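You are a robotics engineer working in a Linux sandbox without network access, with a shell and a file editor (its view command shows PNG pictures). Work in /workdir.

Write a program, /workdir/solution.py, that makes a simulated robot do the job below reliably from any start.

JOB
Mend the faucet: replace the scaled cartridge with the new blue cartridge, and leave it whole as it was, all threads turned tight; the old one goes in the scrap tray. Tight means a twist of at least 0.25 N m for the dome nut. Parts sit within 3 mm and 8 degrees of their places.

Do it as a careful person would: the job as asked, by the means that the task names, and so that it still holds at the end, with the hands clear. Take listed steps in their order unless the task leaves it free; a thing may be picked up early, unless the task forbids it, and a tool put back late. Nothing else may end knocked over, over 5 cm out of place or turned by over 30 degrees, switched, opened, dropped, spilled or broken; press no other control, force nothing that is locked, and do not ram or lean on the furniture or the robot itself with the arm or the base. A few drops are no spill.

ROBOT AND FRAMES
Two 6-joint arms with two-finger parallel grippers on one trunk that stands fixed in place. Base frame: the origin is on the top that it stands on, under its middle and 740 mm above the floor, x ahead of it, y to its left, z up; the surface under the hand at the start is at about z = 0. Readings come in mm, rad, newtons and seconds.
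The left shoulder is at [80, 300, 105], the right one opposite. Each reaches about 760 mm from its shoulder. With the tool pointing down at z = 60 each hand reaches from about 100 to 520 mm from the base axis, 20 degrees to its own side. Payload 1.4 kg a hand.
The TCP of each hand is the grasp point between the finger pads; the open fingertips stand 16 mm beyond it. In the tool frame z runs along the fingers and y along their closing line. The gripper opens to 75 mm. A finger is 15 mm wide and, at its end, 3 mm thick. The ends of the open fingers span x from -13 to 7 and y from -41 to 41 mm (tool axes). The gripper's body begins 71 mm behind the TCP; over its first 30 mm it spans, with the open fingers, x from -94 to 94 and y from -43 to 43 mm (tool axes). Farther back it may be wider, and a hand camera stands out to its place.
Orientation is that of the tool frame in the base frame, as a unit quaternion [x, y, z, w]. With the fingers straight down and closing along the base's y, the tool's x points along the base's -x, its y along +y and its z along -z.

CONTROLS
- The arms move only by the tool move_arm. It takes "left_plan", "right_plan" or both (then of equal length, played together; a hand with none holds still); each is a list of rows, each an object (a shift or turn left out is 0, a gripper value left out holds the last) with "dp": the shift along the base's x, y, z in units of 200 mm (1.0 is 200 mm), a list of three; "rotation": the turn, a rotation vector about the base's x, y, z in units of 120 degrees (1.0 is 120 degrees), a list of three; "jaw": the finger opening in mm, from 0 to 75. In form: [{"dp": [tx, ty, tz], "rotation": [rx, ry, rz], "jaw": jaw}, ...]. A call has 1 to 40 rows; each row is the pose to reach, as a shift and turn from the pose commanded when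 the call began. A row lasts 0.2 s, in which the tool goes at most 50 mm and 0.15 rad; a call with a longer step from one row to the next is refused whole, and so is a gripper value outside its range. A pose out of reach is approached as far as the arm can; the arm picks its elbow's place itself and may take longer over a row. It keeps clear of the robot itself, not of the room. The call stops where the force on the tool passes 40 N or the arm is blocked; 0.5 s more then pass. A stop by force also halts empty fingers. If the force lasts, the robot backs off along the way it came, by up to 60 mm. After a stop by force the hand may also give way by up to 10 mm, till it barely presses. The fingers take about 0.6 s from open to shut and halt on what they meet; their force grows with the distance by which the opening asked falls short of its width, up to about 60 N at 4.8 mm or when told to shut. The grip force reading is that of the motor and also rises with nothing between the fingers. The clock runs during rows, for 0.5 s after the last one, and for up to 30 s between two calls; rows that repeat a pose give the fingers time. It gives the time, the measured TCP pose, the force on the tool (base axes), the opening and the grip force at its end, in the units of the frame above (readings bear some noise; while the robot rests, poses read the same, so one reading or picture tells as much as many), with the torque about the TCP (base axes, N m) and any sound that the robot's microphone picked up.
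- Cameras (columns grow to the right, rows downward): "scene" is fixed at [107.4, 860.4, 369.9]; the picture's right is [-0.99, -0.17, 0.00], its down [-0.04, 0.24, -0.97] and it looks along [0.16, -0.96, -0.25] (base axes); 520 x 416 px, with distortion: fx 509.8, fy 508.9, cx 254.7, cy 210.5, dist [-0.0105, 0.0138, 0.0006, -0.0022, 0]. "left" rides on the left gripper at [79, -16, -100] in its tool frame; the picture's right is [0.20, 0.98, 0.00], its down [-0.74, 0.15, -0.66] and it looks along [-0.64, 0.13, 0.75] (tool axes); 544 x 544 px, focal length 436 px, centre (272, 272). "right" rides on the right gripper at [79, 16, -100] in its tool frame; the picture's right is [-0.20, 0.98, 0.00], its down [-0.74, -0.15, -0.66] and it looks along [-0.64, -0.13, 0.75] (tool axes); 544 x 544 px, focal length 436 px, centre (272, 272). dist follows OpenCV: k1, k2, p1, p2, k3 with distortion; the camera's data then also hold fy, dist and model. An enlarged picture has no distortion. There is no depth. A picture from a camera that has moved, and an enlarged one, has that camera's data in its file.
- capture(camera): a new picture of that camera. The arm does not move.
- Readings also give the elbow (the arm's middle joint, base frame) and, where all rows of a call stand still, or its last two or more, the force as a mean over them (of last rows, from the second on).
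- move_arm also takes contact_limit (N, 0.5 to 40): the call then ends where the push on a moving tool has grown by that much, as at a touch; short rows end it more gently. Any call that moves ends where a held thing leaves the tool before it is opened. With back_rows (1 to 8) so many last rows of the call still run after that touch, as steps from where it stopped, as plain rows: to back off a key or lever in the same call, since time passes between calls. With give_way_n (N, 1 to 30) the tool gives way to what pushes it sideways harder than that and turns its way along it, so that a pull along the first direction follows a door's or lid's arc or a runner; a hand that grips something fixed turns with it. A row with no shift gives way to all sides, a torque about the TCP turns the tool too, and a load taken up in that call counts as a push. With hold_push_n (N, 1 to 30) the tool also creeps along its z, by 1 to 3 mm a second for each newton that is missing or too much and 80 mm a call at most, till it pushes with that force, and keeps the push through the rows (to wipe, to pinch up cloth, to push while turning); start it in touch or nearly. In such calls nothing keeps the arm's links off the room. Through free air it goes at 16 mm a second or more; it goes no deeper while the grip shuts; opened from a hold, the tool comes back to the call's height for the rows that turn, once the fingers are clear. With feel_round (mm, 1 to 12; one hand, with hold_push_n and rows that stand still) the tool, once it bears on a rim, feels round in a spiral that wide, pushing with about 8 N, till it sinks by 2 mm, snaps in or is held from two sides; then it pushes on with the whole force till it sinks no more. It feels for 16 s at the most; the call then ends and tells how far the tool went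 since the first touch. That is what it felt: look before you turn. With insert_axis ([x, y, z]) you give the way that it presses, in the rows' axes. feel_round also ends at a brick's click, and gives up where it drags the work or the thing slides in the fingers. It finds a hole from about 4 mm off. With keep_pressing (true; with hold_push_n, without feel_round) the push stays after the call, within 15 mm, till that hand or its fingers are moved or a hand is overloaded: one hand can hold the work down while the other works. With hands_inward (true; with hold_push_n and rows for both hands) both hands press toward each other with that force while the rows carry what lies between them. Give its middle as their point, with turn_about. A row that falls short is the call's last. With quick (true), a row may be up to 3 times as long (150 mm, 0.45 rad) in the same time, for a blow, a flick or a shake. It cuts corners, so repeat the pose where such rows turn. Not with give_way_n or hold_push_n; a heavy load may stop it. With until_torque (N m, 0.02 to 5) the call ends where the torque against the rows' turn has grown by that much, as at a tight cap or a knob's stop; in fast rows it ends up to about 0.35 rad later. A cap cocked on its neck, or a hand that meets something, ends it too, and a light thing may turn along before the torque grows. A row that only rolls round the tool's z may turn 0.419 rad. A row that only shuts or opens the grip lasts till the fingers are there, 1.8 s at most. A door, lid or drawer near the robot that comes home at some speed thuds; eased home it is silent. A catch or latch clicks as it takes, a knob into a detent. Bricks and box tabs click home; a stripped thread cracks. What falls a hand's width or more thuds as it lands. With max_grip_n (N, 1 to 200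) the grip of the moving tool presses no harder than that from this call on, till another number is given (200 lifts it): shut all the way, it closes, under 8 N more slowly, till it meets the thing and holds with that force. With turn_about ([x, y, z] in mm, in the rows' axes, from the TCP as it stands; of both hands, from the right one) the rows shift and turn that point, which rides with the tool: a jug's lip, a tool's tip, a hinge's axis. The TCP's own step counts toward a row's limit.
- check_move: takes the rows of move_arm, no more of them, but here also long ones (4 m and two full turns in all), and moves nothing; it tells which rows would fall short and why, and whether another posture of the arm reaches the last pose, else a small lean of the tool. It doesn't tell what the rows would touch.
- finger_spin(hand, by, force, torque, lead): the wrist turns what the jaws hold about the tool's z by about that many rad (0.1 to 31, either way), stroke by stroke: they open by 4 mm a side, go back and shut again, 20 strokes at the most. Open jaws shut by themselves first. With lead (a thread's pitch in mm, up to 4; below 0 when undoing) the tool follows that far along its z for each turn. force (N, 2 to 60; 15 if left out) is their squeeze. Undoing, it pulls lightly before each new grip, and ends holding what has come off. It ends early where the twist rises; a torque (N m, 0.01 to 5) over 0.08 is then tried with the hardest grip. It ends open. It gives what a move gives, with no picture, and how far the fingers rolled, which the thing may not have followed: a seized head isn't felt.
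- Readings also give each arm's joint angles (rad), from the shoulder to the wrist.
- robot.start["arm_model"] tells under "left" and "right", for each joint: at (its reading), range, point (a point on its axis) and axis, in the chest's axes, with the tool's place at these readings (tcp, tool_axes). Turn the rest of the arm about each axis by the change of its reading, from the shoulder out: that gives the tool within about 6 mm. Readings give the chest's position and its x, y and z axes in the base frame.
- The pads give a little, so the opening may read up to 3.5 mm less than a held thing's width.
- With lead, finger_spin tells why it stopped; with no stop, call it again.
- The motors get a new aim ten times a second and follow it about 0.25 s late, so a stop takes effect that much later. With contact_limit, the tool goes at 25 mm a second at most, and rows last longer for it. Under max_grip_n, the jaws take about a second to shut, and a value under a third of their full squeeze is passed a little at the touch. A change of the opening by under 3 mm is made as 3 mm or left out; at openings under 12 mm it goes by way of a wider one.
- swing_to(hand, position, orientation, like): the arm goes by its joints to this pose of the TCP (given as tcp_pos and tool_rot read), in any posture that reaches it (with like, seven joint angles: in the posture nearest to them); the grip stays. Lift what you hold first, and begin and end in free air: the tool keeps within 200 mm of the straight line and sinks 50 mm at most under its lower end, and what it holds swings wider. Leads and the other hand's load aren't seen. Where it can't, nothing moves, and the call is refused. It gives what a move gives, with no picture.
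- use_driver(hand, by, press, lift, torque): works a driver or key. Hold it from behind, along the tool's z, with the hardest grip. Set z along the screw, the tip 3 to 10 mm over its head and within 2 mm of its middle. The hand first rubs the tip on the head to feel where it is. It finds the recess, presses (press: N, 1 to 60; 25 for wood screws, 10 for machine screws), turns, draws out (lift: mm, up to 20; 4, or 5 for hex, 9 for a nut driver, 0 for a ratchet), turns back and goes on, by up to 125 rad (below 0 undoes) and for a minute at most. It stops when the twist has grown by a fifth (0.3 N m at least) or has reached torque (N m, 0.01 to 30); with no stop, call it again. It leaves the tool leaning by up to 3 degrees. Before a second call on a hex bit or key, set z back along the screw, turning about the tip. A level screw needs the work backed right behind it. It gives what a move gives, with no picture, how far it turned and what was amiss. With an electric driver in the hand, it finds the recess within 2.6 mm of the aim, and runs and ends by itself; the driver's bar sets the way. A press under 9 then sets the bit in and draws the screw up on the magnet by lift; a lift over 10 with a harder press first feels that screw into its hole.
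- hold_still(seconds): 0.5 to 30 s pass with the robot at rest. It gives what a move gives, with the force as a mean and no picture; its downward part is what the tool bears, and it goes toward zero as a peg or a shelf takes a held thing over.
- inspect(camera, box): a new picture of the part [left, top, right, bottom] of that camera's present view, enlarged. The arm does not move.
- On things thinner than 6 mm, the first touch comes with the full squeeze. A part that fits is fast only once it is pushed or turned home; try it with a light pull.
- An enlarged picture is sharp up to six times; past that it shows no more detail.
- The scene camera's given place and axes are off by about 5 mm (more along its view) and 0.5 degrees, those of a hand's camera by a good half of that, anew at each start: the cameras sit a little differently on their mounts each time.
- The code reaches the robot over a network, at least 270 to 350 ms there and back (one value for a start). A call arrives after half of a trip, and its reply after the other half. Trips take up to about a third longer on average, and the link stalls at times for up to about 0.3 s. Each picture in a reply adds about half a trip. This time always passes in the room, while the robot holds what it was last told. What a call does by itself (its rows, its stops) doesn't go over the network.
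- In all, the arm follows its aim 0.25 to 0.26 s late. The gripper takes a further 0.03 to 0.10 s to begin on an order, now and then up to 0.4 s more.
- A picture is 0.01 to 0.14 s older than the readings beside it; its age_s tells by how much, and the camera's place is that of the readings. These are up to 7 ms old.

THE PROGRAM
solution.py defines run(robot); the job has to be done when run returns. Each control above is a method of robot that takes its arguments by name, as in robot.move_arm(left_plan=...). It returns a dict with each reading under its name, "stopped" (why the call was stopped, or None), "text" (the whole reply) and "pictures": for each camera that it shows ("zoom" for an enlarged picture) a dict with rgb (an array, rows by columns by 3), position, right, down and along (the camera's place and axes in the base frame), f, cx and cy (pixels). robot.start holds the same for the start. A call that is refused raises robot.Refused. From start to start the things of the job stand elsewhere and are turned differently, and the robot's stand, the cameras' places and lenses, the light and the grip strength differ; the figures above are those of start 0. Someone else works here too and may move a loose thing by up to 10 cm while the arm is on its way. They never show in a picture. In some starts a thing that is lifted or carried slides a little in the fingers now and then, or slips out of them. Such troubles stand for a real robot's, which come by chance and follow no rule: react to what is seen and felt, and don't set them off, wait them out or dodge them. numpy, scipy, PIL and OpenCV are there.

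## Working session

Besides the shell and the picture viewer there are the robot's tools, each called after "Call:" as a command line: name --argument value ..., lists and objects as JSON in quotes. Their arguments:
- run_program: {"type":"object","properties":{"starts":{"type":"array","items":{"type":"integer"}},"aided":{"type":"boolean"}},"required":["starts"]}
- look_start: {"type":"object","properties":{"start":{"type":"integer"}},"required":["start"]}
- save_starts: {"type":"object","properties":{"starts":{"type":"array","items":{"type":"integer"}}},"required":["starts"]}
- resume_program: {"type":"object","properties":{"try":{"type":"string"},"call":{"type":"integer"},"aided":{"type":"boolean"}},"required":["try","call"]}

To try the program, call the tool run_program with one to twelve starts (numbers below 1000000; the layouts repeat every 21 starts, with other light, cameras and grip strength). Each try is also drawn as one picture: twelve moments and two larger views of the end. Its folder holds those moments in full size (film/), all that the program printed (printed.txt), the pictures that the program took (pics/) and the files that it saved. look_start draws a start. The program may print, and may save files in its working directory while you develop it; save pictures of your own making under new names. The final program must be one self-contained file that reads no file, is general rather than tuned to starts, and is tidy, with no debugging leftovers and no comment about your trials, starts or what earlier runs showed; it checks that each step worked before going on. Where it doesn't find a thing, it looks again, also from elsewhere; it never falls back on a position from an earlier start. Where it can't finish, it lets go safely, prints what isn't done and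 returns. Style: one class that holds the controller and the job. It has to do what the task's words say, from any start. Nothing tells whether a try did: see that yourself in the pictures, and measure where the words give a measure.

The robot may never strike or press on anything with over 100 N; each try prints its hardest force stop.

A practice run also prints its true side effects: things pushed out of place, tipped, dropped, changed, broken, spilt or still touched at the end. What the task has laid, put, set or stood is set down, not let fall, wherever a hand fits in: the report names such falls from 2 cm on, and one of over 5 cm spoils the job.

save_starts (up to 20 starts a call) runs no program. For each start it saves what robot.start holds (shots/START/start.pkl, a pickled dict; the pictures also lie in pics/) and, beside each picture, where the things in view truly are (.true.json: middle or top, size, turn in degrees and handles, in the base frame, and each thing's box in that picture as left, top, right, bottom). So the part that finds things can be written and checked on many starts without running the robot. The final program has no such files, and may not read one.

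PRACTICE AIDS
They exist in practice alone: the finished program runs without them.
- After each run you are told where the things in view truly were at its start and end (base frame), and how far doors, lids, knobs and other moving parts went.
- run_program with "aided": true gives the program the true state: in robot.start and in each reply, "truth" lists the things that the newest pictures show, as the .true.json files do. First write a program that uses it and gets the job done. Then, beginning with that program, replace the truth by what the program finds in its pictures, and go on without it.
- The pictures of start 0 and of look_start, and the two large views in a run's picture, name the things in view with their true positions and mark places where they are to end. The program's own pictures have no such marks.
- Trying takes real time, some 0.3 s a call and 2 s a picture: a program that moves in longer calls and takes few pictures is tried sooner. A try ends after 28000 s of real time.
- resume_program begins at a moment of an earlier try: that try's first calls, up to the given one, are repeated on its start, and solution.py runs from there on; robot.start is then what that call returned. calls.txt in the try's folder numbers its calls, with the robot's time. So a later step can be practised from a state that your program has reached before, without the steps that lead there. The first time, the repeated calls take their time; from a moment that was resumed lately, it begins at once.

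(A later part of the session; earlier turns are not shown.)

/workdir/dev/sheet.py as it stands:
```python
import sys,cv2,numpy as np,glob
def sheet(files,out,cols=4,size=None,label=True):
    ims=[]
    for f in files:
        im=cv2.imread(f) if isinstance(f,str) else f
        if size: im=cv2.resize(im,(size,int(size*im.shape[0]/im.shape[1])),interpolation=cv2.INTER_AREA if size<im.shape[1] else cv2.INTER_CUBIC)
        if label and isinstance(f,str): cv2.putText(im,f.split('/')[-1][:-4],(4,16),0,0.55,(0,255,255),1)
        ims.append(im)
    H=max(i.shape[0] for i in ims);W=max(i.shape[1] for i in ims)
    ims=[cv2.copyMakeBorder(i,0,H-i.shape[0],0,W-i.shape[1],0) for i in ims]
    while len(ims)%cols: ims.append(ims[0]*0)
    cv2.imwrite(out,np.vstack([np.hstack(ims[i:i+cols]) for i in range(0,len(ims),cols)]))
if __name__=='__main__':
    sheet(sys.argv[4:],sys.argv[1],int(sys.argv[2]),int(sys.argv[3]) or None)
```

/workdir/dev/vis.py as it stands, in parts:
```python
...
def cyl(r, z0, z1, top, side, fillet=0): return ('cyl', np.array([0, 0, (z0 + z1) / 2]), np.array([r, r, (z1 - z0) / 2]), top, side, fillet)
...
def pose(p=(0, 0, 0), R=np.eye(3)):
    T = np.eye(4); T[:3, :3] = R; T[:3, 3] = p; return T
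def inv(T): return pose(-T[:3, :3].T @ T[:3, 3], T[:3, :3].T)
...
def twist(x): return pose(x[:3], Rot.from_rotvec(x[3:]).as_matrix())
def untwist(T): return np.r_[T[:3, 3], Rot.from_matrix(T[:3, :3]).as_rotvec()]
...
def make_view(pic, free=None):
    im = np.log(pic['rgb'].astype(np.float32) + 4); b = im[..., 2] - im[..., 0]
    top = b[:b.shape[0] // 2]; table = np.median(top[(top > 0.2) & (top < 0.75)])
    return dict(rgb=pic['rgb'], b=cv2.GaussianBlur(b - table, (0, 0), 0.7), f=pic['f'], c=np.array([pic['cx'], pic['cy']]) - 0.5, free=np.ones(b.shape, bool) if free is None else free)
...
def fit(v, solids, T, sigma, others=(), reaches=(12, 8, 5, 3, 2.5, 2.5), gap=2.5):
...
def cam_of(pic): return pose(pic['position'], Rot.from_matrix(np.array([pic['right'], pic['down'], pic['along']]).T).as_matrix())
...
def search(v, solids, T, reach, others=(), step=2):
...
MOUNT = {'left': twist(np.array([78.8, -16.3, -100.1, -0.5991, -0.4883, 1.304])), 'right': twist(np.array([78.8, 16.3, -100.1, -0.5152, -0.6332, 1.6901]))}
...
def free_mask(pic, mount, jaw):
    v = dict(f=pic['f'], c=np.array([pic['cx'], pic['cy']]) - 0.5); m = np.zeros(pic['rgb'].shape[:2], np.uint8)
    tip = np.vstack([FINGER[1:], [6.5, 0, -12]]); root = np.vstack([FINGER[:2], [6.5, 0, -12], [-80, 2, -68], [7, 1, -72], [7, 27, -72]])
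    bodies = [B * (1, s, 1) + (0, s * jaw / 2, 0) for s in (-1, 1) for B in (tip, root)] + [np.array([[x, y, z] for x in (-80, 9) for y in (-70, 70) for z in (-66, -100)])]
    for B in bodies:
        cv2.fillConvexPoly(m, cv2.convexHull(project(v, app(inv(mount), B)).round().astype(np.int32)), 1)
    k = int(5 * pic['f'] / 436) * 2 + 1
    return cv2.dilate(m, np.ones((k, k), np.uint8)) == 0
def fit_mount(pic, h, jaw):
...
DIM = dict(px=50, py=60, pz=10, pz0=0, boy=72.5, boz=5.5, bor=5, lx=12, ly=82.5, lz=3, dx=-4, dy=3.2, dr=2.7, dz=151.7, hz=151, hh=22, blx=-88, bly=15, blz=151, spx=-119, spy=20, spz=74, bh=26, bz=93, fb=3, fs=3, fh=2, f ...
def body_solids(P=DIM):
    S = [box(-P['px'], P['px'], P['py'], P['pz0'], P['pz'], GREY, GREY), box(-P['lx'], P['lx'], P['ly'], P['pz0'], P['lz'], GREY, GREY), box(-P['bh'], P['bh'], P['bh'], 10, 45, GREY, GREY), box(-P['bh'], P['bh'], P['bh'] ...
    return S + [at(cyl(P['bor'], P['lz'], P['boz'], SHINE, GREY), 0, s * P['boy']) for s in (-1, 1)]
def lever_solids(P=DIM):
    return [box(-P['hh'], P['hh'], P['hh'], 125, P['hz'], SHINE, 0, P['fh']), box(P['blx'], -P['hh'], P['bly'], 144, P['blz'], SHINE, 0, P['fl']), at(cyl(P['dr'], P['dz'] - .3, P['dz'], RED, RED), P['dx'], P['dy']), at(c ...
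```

```bash
cd /workdir; cat > dev/core1.py <<'E'
import numpy as np, cv2, pickle, time
from types import SimpleNamespace
from scipy.optimize import least_squares
np.set_printoptions(precision=2, suppress=True, linewidth=170)
DIM.update({'px': 50.1, 'py': 60.0, 'pz': 9.4, 'pz0': 0.7, 'boy': 72.4, 'boz': 4.6, 'bor': 5.6, 'lx': 12.1, 'ly': 82.4, 'lz': 1.2, 'dx': -4.1, 'dy': 3.1, 'dr': 2.3, 'dz': 151.5, 'hz': 151.1, 'hh': 22.6, 'blx': -89.1, 'bly': 15.4, 'blz': 151.1, 'spx': -119.1, 'spy': 20.4, 'spz': 73.1, 'bh': 25.9, 'bz': 92.4, 'fb': 3.0, 'fs': 3.2, 'fh': 3.6, 'fl': 2.4})
JI = [0, 1, 3, 4, 5, 6]
SIG = np.r_[[.03, .04, .04, .08, .04, .04], [15, 15, 8, .012, .012, .01], [.7, .7, .7, .004, .004, .004], [.002] * 6]
def spin(axis, deg): return pose(R=Rot.from_euler(axis, deg, degrees=True).as_matrix())
def grasp(p, yaw=0, pitch=0): return pose(p) @ spin('z', yaw) @ spin('y', 180 - pitch)
def rodr(a, t):
    K = np.array([[0, -a[2], a[1]], [a[2], 0, -a[0]], [-a[1], a[0], 0]])
    return np.eye(3) + np.sin(t) * K + (1 - np.cos(t)) * K @ K
def gap(A, B): return np.r_[A[:3, 3] - B[:3, 3], Rot.from_matrix(A[:3, :3] @ B[:3, :3].T).as_rotvec()]
def show(A, B): return gap(A, B) * [1, 1, 1, 57.3, 57.3, 57.3]
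def between(A, B, t):
    g = gap(B, A) * t
    return pose(A[:3, 3] + g[:3], Rot.from_rotvec(g[3:]).as_matrix() @ A[:3, :3])
class Job:
    def __init__(s, robot):
        s.robot = robot; s.last = robot.start; s.log = []; s.n = 0; s.truth = robot.start.get('truth')
        s.arms = {h: s.make_arm(h) for h in ('left', 'right')}
    def make_arm(s, h):
        st = s.robot.start; m = st['arm_model'][h]; c = np.array(st['chest position']); ax = np.array(m['axis'])[JI]
        a = SimpleNamespace(name=h, side=1 if h == 'left' else -1, zero=np.array(m['at'])[JI], lim=np.array(m['range'])[JI] + (.04, -.04), points=np.array(m['point'])[JI] + c, axes=ax / np.linalg.norm(ax, axis=1)[:, None],
                            home=pose(np.array(m['tcp']) + c, Rot.from_matrix(np.array(m['tool_axes']).T).as_matrix()), cal=np.zeros(24), sights=[], bias=np.zeros(6), way=np.zeros(6), drag=np.array([.007, .013, .018, .014, .015, .015]))
        a.aim = a.zero.copy(); a.mount, sc = fit_mount(st['pictures'][h], h, 75)
        return a
    def call(s, name, **k):
        r = getattr(s.robot, name)(**k); s.n += 1; s.log.append((name, k, r))
        if 'left_tcp_pos' in r: s.last = r
        if r.get('truth'): s.truth = r['truth']
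        return r
    def thing(s, name):
        t = next((t for t in s.truth if t['name'] == name), None)
        return t and (t['centre'], t['yaw'], t['tilt'])
    def chain(s, a, q):
        R, t, P, A = np.eye(3), np.zeros(3), [], []
        for i in range(6):
            P.append(R @ a.points[i] + t); A.append(R @ a.axes[i]); Ri = rodr(a.axes[i], q[i] - a.zero[i])
            t = R @ (a.points[i] - Ri @ a.points[i]) + t; R = R @ Ri
        return pose(t, R) @ a.home, np.array(P), np.array(A)
    def fk(s, a, q, cal=None, way=0):
        c = a.cal if cal is None else cal
        return pose(a.points[0]) @ twist(c[6:12]) @ pose(-a.points[0]) @ s.chain(a, q + c[:6] + c[18:] * way)[0]
    def camera(s, a, cal=None): return twist((a.cal if cal is None else cal)[12:18]) @ a.mount
    def ik(s, a, T, q, raw=False):
        off = 0
        if not raw: T = pose(a.points[0]) @ inv(twist(a.cal[6:12])) @ pose(-a.points[0]) @ T; off = a.cal[:6]
        q = q + off; w = np.array([1, 1, 1, 200, 200, 200])
        for i in range(30):
            X, P, A = s.chain(a, q); e = gap(T, X) * w
            if np.abs(e).max() < 0.02: return q - off
            J = np.vstack([np.cross(A, X[:3, 3] - P).T, A.T]) * w[:, None]
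            d = np.linalg.solve(J.T @ J + 4 * np.eye(6), J.T @ e); q = q + d / max(1, np.abs(d).max() / 0.5)
    def margin(s, a, q): return -1 if q is None else min((q - a.lim[:, 0]).min(), (a.lim[:, 1] - q).min())
    def joints(s, a): return np.array(s.last[a.name + '_joint angles'])[JI]
    def tool(s, a): return s.fk(a, s.joints(a), way=a.way)
    def send(s, a, qs, jaw=None, **k):
        T0 = s.chain(a, a.aim)[0]; rows = []
        for q in qs:
            q = np.clip(q, *a.lim.T); g = gap(s.chain(a, q)[0], T0)
            rows.append(dict(dp=list(g[:3] / 200), rotation=list(g[3:] / np.radians(120)), **({} if jaw is None else dict(jaw=jaw))))
        before = s.joints(a); r = s.call('move_arm', **{a.name + '_plan': rows}, **k); a.aim = q
        moved = s.joints(a) - before; a.way = np.where(np.abs(moved) > .004, np.sign(moved), a.way)
        extra = [l for l in r['text'].split('\n') if not l.startswith(('t:', 'left_', 'right_', 'chest', 'left joints', 'right joints'))]
        if extra: print('      !', s.n, extra)
        if r['stopped']: a.aim = s.joints(a) - a.bias
        return r
    def travel(s, a, q, **k):
        for n in range(1, 80):
            qs = np.linspace(a.aim, q - a.bias + np.sign(q - s.joints(a)) * a.drag, n + 1); P = [s.chain(a, x)[0] for x in qs]
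            G = np.array([gap(u, v) for u, v in zip(P, P[1:])])
            if np.linalg.norm(G[:, :3], axis=1).max() < 40 and np.linalg.norm(G[:, 3:], axis=1).max() < .14: break
        for i in range(1, n + 1, 18): r = s.send(a, qs[i:i + 18], **k)
        return r
    def line(s, a, T, step=8, hold=0, **k):
        q = s.joints(a); T0 = s.fk(a, q); g = gap(T, T0); n = int(max(np.linalg.norm(g[:3]) / step, np.linalg.norm(g[3:]) / .1)) + 1; qs = []
        for i in range(1, n + 1):
            q1 = s.ik(a, between(T0, T, i / n), q)
            if s.margin(a, q1) < 0: print('   LIMIT', q1)
            qs.append(q1 - a.bias + a.drag * np.clip((q1 - q) * n / .008, -1, 1)); q = q1
        return s.send(a, qs + qs[-1:] * hold, **k)
    def settle(s, a, T, rounds=3, tol=.7, amp=1.5, n=10, per=1):
        q = s.ik(a, T, s.joints(a))
        for i in range(rounds):
            s.send(a, [q - a.bias + a.drag * [1, 1, -1, -1, 1, 1] * amp * (1 - .6 * k / n) * (-1) ** k for k in range(n) for _ in range(per)] + [q - a.bias])
            a.way = np.zeros(6); e = s.joints(a) - q; d = show(s.tool(a), T); print('   settle', s.n, e * 1000, d); a.bias += .7 * e
            if np.linalg.norm(d[:3]) < tol: break
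    def look(s, a):
        pic = s.call('capture', camera=a.name)['pictures'][a.name]; jaw = s.last[a.name + '_grip_width']
        v = make_view(pic, free_mask(pic, a.mount, jaw)); v['q'] = s.ik(a, cam_of(pic) @ inv(MOUNT[a.name]), s.joints(a), raw=True); v['way'] = a.way.copy()
        v['cam'] = s.fk(a, v['q'], way=a.way) @ s.camera(a)
        s.log[-1][2].update(cam=v['cam'], F=getattr(s, 'F', None), mount=s.camera(a), jaw=jaw, q=v['q'], way=v['way'])
        return v
    def sight(s, a, v, solids, others=(), reach=0):
        T = T0 = inv(v['cam']) @ s.F
        if reach: T = search(v, solids, T, reach)[0]
        f = fit(v, solids, T, [15, 15, 15, .1, .1, .1] if reach else [3, 3, 3, .02, .02, .02], [(S, T @ P) for S, P in others])
        print('   sight', s.n, f['n'], round(f['share'], 2), show(s.F @ inv(f['T']) @ inv(s.camera(a)), v['cam'] @ inv(s.camera(a))))
        if f['n'] > 60:
            floor = np.diag([.3, .3, .3, .002, .002, .002]) ** 2
            a.sights.append((v['q'], v['way'], f['T'], np.linalg.cholesky(np.linalg.inv(np.linalg.inv(f['H'] + 1e-6 * np.eye(6)) + floor)).T)); s.calibrate(a)
        return f
    def calibrate(s, a):
        def res(x):
            c = x * SIG; M = s.camera(a, c)
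            return np.concatenate([W @ untwist(inv(T) @ inv(s.fk(a, q, c, way) @ M) @ s.F) for q, way, T, W in a.sights] + [x])
        a.cal = least_squares(res, a.cal / SIG, max_nfev=5).x * SIG
    def grip(s, a, jaw, **k):
        r = s.send(a, [a.aim] * 2, jaw=jaw, **k); print('   grip', s.n, r[a.name + '_grip_width'], r[a.name + '_grasp_force'], r[a.name + '_force'])
    def sync(s, a, q):
        T = s.chain(a, q)[0]
        s.call('swing_to', hand=a.name, position=T[:3, 3].tolist(), orientation=Rot.from_matrix(T[:3, :3]).as_quat().tolist()); a.aim = q.copy()
    def note(s, a, label, *names):
        print(label, s.n, 'tool', show(s.tool(a), s.F @ grasp((0, 0, 0))), 'F', s.last[a.name + '_force'], s.last[a.name + '_ft_torque'], s.last[a.name + '_grip_width'], [s.thing(n) for n in names])
E
cat > dev/e4.py <<'E'
def run(robot):
    j = Job(robot)
    try:
        x, y, _ = j.thing('dome nut')[0]; j.F = F = pose([x, y, 0]); a = j.arms['left' if y >= 0 else 'right']
        az = np.degrees(np.arctan2(y - 300 * a.side, x - 60)); NUT = [([cyl(25, 95, 121, 0, 0)], np.eye(4))]; S = body_solids() + lever_solids()
        j.sync(a, j.ik(a, grasp((320, 300 * a.side, 240), 0, 25), a.zero))
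        for k, (d, yaw, pitch, roll) in enumerate([((-40, 0, 250), 0, 22, 100), ((-20, 0, 240), 0, 20, -100), ((-60, 0, 215), 0, 16, 0), ((-30, 0, 215), 0, 16, 45), ((-30, 0, 215), 0, 16, -50)]):
            T = F @ spin('z', az) @ grasp(d, yaw, pitch) @ spin('z', roll)
            q = j.ik(a, T, np.array([-np.radians(az) * a.side, 0, 1.5, 1.3, 1.57, -np.radians(roll) * a.side])); print(q, j.margin(a, q))
            j.travel(a, q); print(show(j.tool(a), T)); j.sight(a, j.look(a), S, NUT, 60 if k < 2 else 20)
        print(a.cal * 1000)
        T = F @ grasp((-15, 0, 195), 0, 22); j.travel(a, j.ik(a, T, j.joints(a))); print(show(j.tool(a), T))
        for amp, n, per in [(1.5, 10, 1), (2.5, 10, 1), (1.5, 6, 2), (2, 8, 2), (2, 16, 1)]:
            print(amp, n, per)
            for d in [(3, 0, 0), (0, 3, -3), (-2, -2, 0), (0, 0, 2)]:
                j.settle(a, pose(d) @ T, rounds=1, amp=amp, n=n, per=per)
        j.sight(a, j.look(a), S, NUT)
        T = F @ grasp((0, 0, 170), 0, 22); j.line(a, T); print(show(j.tool(a), T)); j.sight(a, j.look(a), S, NUT)
        T = F @ grasp((-2, 0, 142), 0, 22); j.line(a, T, jaw=62); print(show(j.tool(a), T)); j.settle(a, T); j.sight(a, j.look(a), S, NUT)
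        j.note(a, 'before', 'lever handle'); j.grip(a, 0); j.look(a); j.note(a, 'held', 'lever handle')
        T = j.tool(a)
        for dz in (5, 10, 15, 20, 30, 40):
            j.send(a, [j.ik(a, pose((0, 0, dz)) @ T, j.joints(a)) - a.bias] * 3); j.note(a, f'pull {dz}', 'lever handle')
        j.look(a); j.note(a, 'up', 'lever handle', 'scaled cartridge')
    finally:
        pickle.dump(j.log, open('log.pkl', 'wb'))
E
cat dev/vis.py dev/core1.py dev/e4.py > solution.py
```

```text
(no output)
```

Call:
run_program --starts '[0]' --aided true

```text
start 0: the program ran to its end; ended at 128 s after 50 calls; force stops 0; side effects: mx lever is still touched; picture: runs/007_start0/film.png
truly, at the start (base frame, mm): blue cartridge middle [234.0, 294.0, 33.0], turned -89.0 degrees; dome nut middle [315.0, 100.0, 108.0], turned -90.0 degrees; lever handle middle [282.0, 100.0, 138.0], turned -90.0 degrees; scrap tray middle [338.0, -122.0, 15.0], turned -71.0 degrees; leaflet middle [594.0, 56.0, 133.0], turned -101.0 degrees; pen pot middle [710.0, -450.0, 49.0], turned -90.0 degrees; tool box middle [700.0, 590.0, 62.0], turned -90.0 degrees
truly, at the end (base frame, mm): blue cartridge middle [234.0, 294.0, 33.0], turned -89.0 degrees; dome nut middle [315.0, 100.0, 108.0], turned -90.0 degrees; lever handle middle [281.0, 103.0, 127.0], turned -89.0 degrees; scaled cartridge middle [314.0, 100.0, 111.0], turned -90.0 degrees; scrap tray middle [338.0, -122.0, 15.0], turned -71.0 degrees; leaflet middle [594.0, 56.0, 133.0], turned -101.0 degrees; pen pot middle [710.0, -450.0, 49.0], turned -90.0 degrees
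4 -0.27]
   settle 27 [-0.51 -0.07  1.91 -2.82  0.99  1.28] [ 0.46 -0.06 -0.4  -0.03 -0.08  0.11]
   settle 28 [ 1.12  1.39 -3.53  4.78 -0.86  1.04] [-0.63 -0.1   0.4   0.05  0.14 -0.02]
   settle 29 [-0.86 -1.95 -1.25  2.38 -1.11 -5.  ] [-0.36  0.67  0.79  0.03  0.01 -0.23]
2 16 1
   settle 30 [ 6.45 -7.38 -3.23  0.62  3.97  4.24] [-1.08 -0.97  3.   -0.34 -0.56 -0.09]
   settle 31 [-2.51  9.93 -5.09  2.18  2.99  2.28] [ 1.74 -0.03 -1.39  0.35  0.17  0.32]
   settle 32 [ -5.88  -0.61  11.47 -11.22  -1.86  -7.96] [ 1.47  0.97 -2.63  0.08  0.05 -0.12]
   settle 33 [ 2.14 -2.03 -0.16  0.37  0.93  3.99] [-0.51 -0.36  0.61 -0.12 -0.11  0.1 ]
   sight 34 121 0.66 [-0.05  0.06 -0.03  0.17  0.23 -0.14]
[-2.15 -1.04  2.8  -0.11  0.05 -0.13]
   sight 36 96 0.64 [ 0.9  -0.64 -0.87  0.19  0.2  -0.26]
[-1.56  0.55 -2.06  0.83  0.85 -0.23]
   settle 38 [ 1.23  9.28 -6.94  2.72  0.91  1.03] [ 0.79 -1.08 -0.81  0.21  0.18  0.  ]
   settle 39 [ 1.23  6.28 -2.94  2.72 -1.09  1.03] [-0.18 -0.64 -1.11  0.17  0.3  -0.03]
   settle 40 [ 0.23  4.28 -1.94  0.72  0.91  1.03] [ 0.37 -0.27 -0.71  0.13  0.1   0.06]
   sight 41 92 0.55 [-0.26 -0.71 -0.78  0.16  0.03 -0.3 ]
before 41 tool [ -1.79  -0.32 141.03   0.16 -21.87   0.01] F [0.6, -1.4, -1.0] [-0.02, 0.0, 0.0] 62.0 [([282.0, 100.0, 138.0], -90.0, 0)]
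   grip 42 43.6 59.8 [0.8, -3.0, 0.1]
held 43 tool [ -2.04   0.13 140.98   0.28 -21.83   0.  ] F [0.8, -3.0, 0.1] [0.04, 0.01, 0.01] 43.6 [([282.0, 100.0, 138.0], -90.0, 0)]
pull 5 44 tool [ -2.24  -0.11 140.97   0.27 -21.83  -0.06] F [-0.4, -0.3, -6.2] [-0.07, -0.1, 0.01] 43.6 [([282.0, 100.0, 138.0], -90.0, 0)]
pull 10 45 tool [ -2.43   0.11 141.19   0.32 -21.78  -0.12] F [-0.5, 1.2, -9.5] [-0.03, -0.29, 0.02] 43.7 [([282.0, 100.0, 138.0], -90.0, 0)]
      ! 46 ['heard: pop']
pull 15 46 tool [ -3.04   1.01 150.19   0.46 -21.64  -0.09] F [0.0, 0.1, -2.8] [-0.03, -0.05, -0.01] 43.7 [([281.0, 101.0, 148.0], -90.0, 0)]
pull 20 47 tool [ -3.17   1.1  153.98   0.43 -21.68  -0.08] F [-0.5, -0.4, -4.0] [-0.07, -0.04, 0.05] 43.7 [([281.0, 101.0, 151.0], -90.0, 0)]
pull 30 48 tool [ -3.26   1.67 167.59   0.25 -21.81   0.05] F [-0.8, 0.1, -3.2] [-0.02, -0.08, 0.0] 43.6 [([284.0, 100.0, 119.0], -89.0, 60)]
pull 40 49 tool [ -5.86   3.14 176.58   0.42 -21.6   -0.09] F [-0.9, 0.3, -4.1] [-0.02, -0.07, -0.01] 43.6 [([281.0, 103.0, 127.0], -89.0, 60)]
up 50 tool [ -5.86   3.14 176.58   0.42 -21.6   -0.09] F [-0.9, 0.3, -4.1] [-0.02, -0.07, -0.01] 43.6 [([281.0, 103.0, 127.0], -89.0, 60), None]
```

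```bash
cd /workdir; d=$(ls -d runs/*|tail -1); cat $d/printed.txt; python3 dev/sheet.py pics/a.png 5 400 $(ls $d/pics/*_left.png | tail -10)
```

```text
[ 0.86 -0.22  1.59  1.39  1.64 -1.56] 0.10290385595637619
[-0.46  0.66 -1.89 -0.1   0.66  1.1 ]
   sight 3 340 0.77 [  3.12  13.07 -11.4    3.44   3.1    0.98]
[ 0.52 -0.17  1.56  1.33  1.52  1.59] 0.16804097124102158
[-1.2  -0.33 -2.14  0.57  0.14 -0.95]
   sight 6 259 0.71 [-2.29 -3.92  2.54  0.07 -0.23 -0.61]
[ 0.7  -0.1   1.52  1.36  1.58  0.02] 0.1390480657832307
[-0.26 -0.02 -0.07 -0.35  0.07  1.8 ]
   sight 8 256 0.68 [-0.08  0.67  0.16 -0.24  0.2  -0.02]
[ 0.81 -0.03  1.47  1.34  1.61 -0.66] 0.1569882612242317
[-0.89  0.43 -0.55 -0.18  0.3   1.52]
   sight 10 257 0.8 [-0.88 -0.07 -0.58 -0.03  0.16  0.07]
[ 0.57 -0.04  1.49  1.34  1.54  0.77] 0.1597423089792993
[-0.16  0.15 -4.2   0.68  0.33 -1.61]
   sight 12 236 0.83 [ 1.07 -0.19  0.66 -0.08 -0.19 -0.07]
[   10.35    -5.25    12.15    68.82    -4.25    25.67 17994.79  3938.21 -1671.71    10.92    -4.2     -1.15    86.38    38.18    12.01     0.85    -0.1     -0.31
    -2.09    -1.87    -0.86    -0.39    -0.75    -2.66]
[-4.54 -2.2  -0.65 -0.92  1.09  0.1 ]
1.5 10 1
   settle 14 [ 4.45 -7.38 12.77 -3.38  3.97  6.24] [-1.9   0.67 -1.31  0.1  -0.07  0.14]
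   settle 15 [-0.56 11.99 -5.22  6.26  0.97  1.25] [ 0.55 -0.12 -2.11  0.53  0.49  0.12]
   settle 16 [ -7.88  -0.61   6.47  -6.22  -1.86 -12.96] [ 1.63  1.86 -1.41  0.19  0.05 -0.27]
   settle 17 [ 2.14 -1.93 -5.29 -4.59  0.93  1.  ] [ 0.93 -1.69  2.19 -0.46 -0.51 -0.06]
2.5 10 1
   settle 18 [ 4.45 -3.38 -3.23  3.62 -1.03  8.24] [-1.49 -1.06  1.7  -0.34 -0.08  0.16]
   settle 19 [ 2.49 11.93 -5.09  8.18 -1.01  2.28] [-0.62 -0.73 -2.22  0.52  0.65 -0.03]
   settle 20 [-7.88  1.39 -0.53 -6.23 -3.86 -5.96] [ 2.37  0.32 -0.05 -0.24 -0.07  0.07]
   settle 21 [ 2.14  0.01  3.79 -2.62  0.94  1.99] [-0.33 -0.43 -0.96  0.04  0.01 -0.  ]
1.5 6 2
   settle 22 [ 2.45 -5.38 -3.23  5.62 -1.03 -0.76] [-1.56  0.26  2.19 -0.14 -0.08 -0.2 ]
   settle 23 [ 2.49  6.93 -3.09  2.18  2.99  4.28] [ 0.3  -0.81 -1.12  0.27  0.13  0.14]
   settle 24 [-3.88 -7.61  6.47 -4.23 -3.86 -1.96] [-0.22  1.03  0.44 -0.33 -0.07  0.05]
   settle 25 [ 0.18 -6.98  6.74 -2.59  1.96  2.02] [-0.65  0.95  0.19 -0.08 -0.19  0.13]
2 8 2
   settle 26 [-0.55  3.62 -4.23  3.62 -3.03 -4.76] [-0.1  -0.17 -0.02  0.1   0.24 -0.27]
   settle 27 [-0.51 -0.07  1.91 -2.82  0.99  1.28] [ 0.46 -0.06 -0.4  -0.03 -0.08  0.11]
   settle 28 [ 1.12  1.39 -3.53  4.78 -0.86  1.04] [-0.63 -0.1   0.4   0.05  0.14 -0.02]
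   settle 29 [-0.86 -1.95 -1.25  2.38 -1.11 -5.  ] [-0.36  0.67  0.79  0.03  0.01 -0.23]
2 16 1
   settle 30 [ 6.45 -7.38 -3.23  0.62  3.97  4.24] [-1.08 -0.97  3.   -0.34 -0.56 -0.09]
   settle 31 [-2.51  9.93 -5.09  2.18  2.99  2.28] [ 1.74 -0.03 -1.39  0.35  0.17  0.32]
   settle 32 [ -5.88  -0.61  11.47 -11.22  -1.86  -7.96] [ 1.47  0.97 -2.63  0.08  0.05 -0.12]
   settle 33 [ 2.14 -2.03 -0.16  0.37  0.93  3.99] [-0.51 -0.36  0.61 -0.12 -0.11  0.1 ]
   sight 34 121 0.66 [-0.05  0.06 -0.03  0.17  0.23 -0.14]
[-2.15 -1.04  2.8  -0.11  0.05 -0.13]
   sight 36 96 0.64 [ 0.9  -0.64 -0.87  0.19  0.2  -0.26]
[-1.56  0.55 -2.06  0.83  0.85 -0.23]
   settle 38 [ 1.23  9.28 -6.94  2.72  0.91  1.03] [ 0.79 -1.08 -0.81  0.21  0.18  0.  ]
   settle 39 [ 1.23  6.28 -2.94  2.72 -1.09  1.03] [-0.18 -0.64 -1.11  0.17  0.3  -0.03]
   settle 40 [ 0.23  4.28 -1.94  0.72  0.91  1.03] [ 0.37 -0.27 -0.71  0.13  0.1   0.06]
   sight 41 92 0.55 [-0.26 -0.71 -0.78  0.16  0.03 -0.3 ]
before 41 tool [ -1.79  -0.32 141.03   0.16 -21.87   0.01] F [0.6, -1.4, -1.0] [-0.02, 0.0, 0.0] 62.0 [([282.0, 100.0, 138.0], -90.0, 0)]
   grip 42 43.6 59.8 [0.8, -3.0, 0.1]
held 43 tool [ -2.04   0.13 140.98   0.28 -21.83   0.  ] F [0.8, -3.0, 0.1] [0.04, 0.01, 0.01] 43.6 [([282.0, 100.0, 138.0], -90.0, 0)]
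pull 5 44 tool [ -2.24  -0.11 140.97   0.27 -21.83  -0.06] F [-0.4, -0.3, -6.2] [-0.07, -0.1, 0.01] 43.6 [([282.0, 100.0, 138.0], -90.0, 0)]
pull 10 45 tool [ -2.43   0.11 141.19   0.32 -21.78  -0.12] F [-0.5, 1.2, -9.5] [-0.03, -0.29, 0.02] 43.7 [([282.0, 100.0, 138.0], -90.0, 0)]
      ! 46 ['heard: pop']
pull 15 46 tool [ -3.04   1.01 150.19   0.46 -21.64  -0.09] F [0.0, 0.1, -2.8] [-0.03, -0.05, -0.01] 43.7 [([281.0, 101.0, 148.0], -90.0, 0)]
pull 20 47 tool [ -3.17   1.1  153.98   0.43 -21.68  -0.08] F [-0.5, -0.4, -4.0] [-0.07, -0.04, 0.05] 43.7 [([281.0, 101.0, 151.0], -90.0, 0)]
pull 30 48 tool [ -3.26   1.67 167.59   0.25 -21.81   0.05] F [-0.8, 0.1, -3.2] [-0.02, -0.08, 0.0] 43.6 [([284.0, 100.0, 119.0], -89.0, 60)]
pull 40 49 tool [ -5.86   3.14 176.58   0.42 -21.6   -0.09] F [-0.9, 0.3, -4.1] [-0.02, -0.07, -0.01] 43.6 [([281.0, 103.0, 127.0], -89.0, 60)]
up 50 tool [ -5.86   3.14 176.58   0.42 -21.6   -0.09] F [-0.9, 0.3, -4.1] [-0.02, -0.07, -0.01] 43.6 [([281.0, 103.0, 127.0], -89.0, 60), None]
```

View /workdir/pics/a.png

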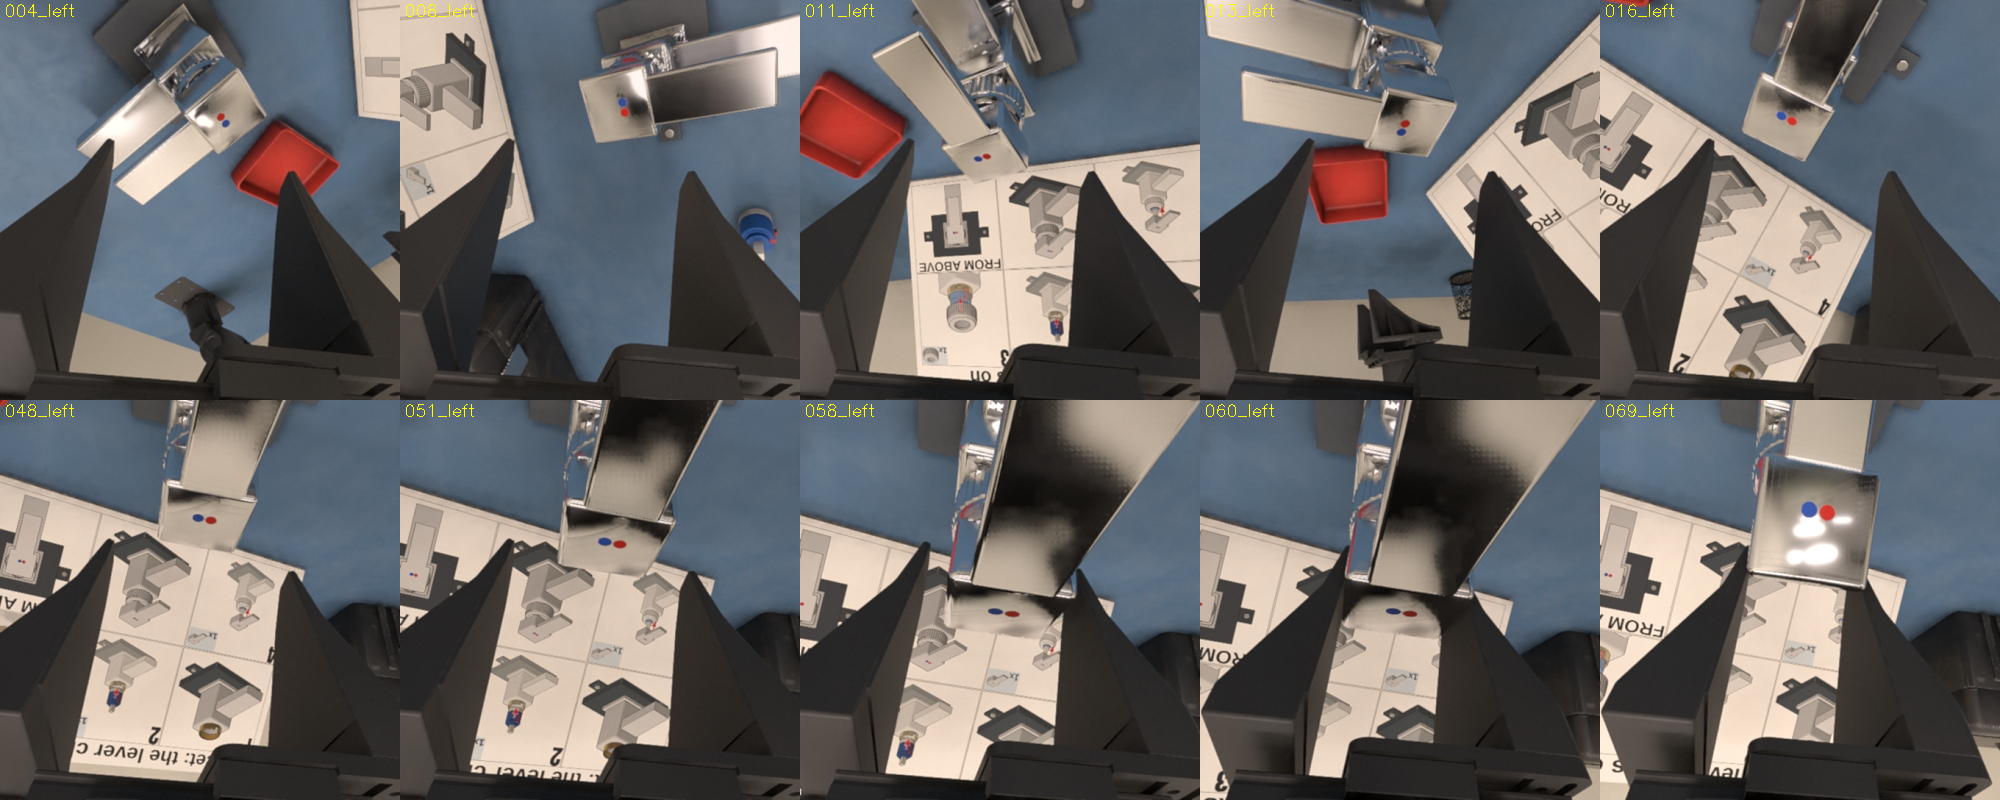

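```bash
cd /workdir; sed -i 's/def settle(s, a, T, rounds=3, tol=.7, amp=1.5, n=10, per=1)/def settle(s, a, T, rounds=3, tol=.9, amp=2, n=8, per=2)/' dev/core1.py
cat > dev/e5.py <<'E'
def begin(j):
    x, y, _ = j.thing('dome nut')[0]; j.F = F = pose([x, y, 0]); a = j.arms['left' if y >= 0 else 'right']
    az = np.degrees(np.arctan2(y - 300 * a.side, x - 60)); NUT = [([cyl(25, 95, 121, 0, 0)], np.eye(4))]; S = body_solids() + lever_solids()
    j.sync(a, j.ik(a, grasp((320, 300 * a.side, 240), 0, 25), a.zero))
    for k, (d, yaw, pitch, roll) in enumerate([((-40, 0, 250), 0, 22, 100), ((-20, 0, 240), 0, 20, -100), ((-30, 0, 215), 0, 16, 45), ((-30, 0, 215), 0, 16, -50)]):
        T = F @ spin('z', az) @ grasp(d, yaw, pitch) @ spin('z', roll)
        q = j.ik(a, T, np.array([-np.radians(az) * a.side, 0, 1.5, 1.3, 1.57, -np.radians(roll) * a.side]))
        j.travel(a, q); j.sight(a, j.look(a), S, NUT, 60 if k < 2 else 20)
    print(a.cal * np.r_[[1000] * 6, 1, 1, 1, [1000] * 3, 1, 1, 1, [1000] * 9])
    return a, F, S, NUT
def run(robot):
    j = Job(robot)
    try:
        a, F, S, NUT = begin(j)
        T = F @ grasp((-15, 0, 190), 0, 20); j.travel(a, j.ik(a, T, j.joints(a)))
        T = F @ grasp((-14, 0, 149), 0, 20); j.line(a, T, jaw=62); j.settle(a, T); j.sight(a, j.look(a), S, NUT)
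        j.grip(a, 0); j.note(a, 'held', 'lever handle')
        T = j.tool(a)
        for dz in (15, 22, 30, 40):
            j.send(a, [j.ik(a, pose((0, 0, dz)) @ T, j.joints(a)) - a.bias] * 3); j.note(a, f'pull {dz}', 'lever handle')
        for k in range(4):
            j.travel(a, j.joints(a) + [(-1) ** (k + 1) * .3, 0, 0, 0, 0, 0]); j.note(a, 'carry', 'lever handle')
        j.look(a)
    finally:
        pickle.dump(j.log, open('log.pkl', 'wb'))
E
cat dev/vis.py dev/core1.py dev/e5.py > solution.py
```

```text
(no output)
```

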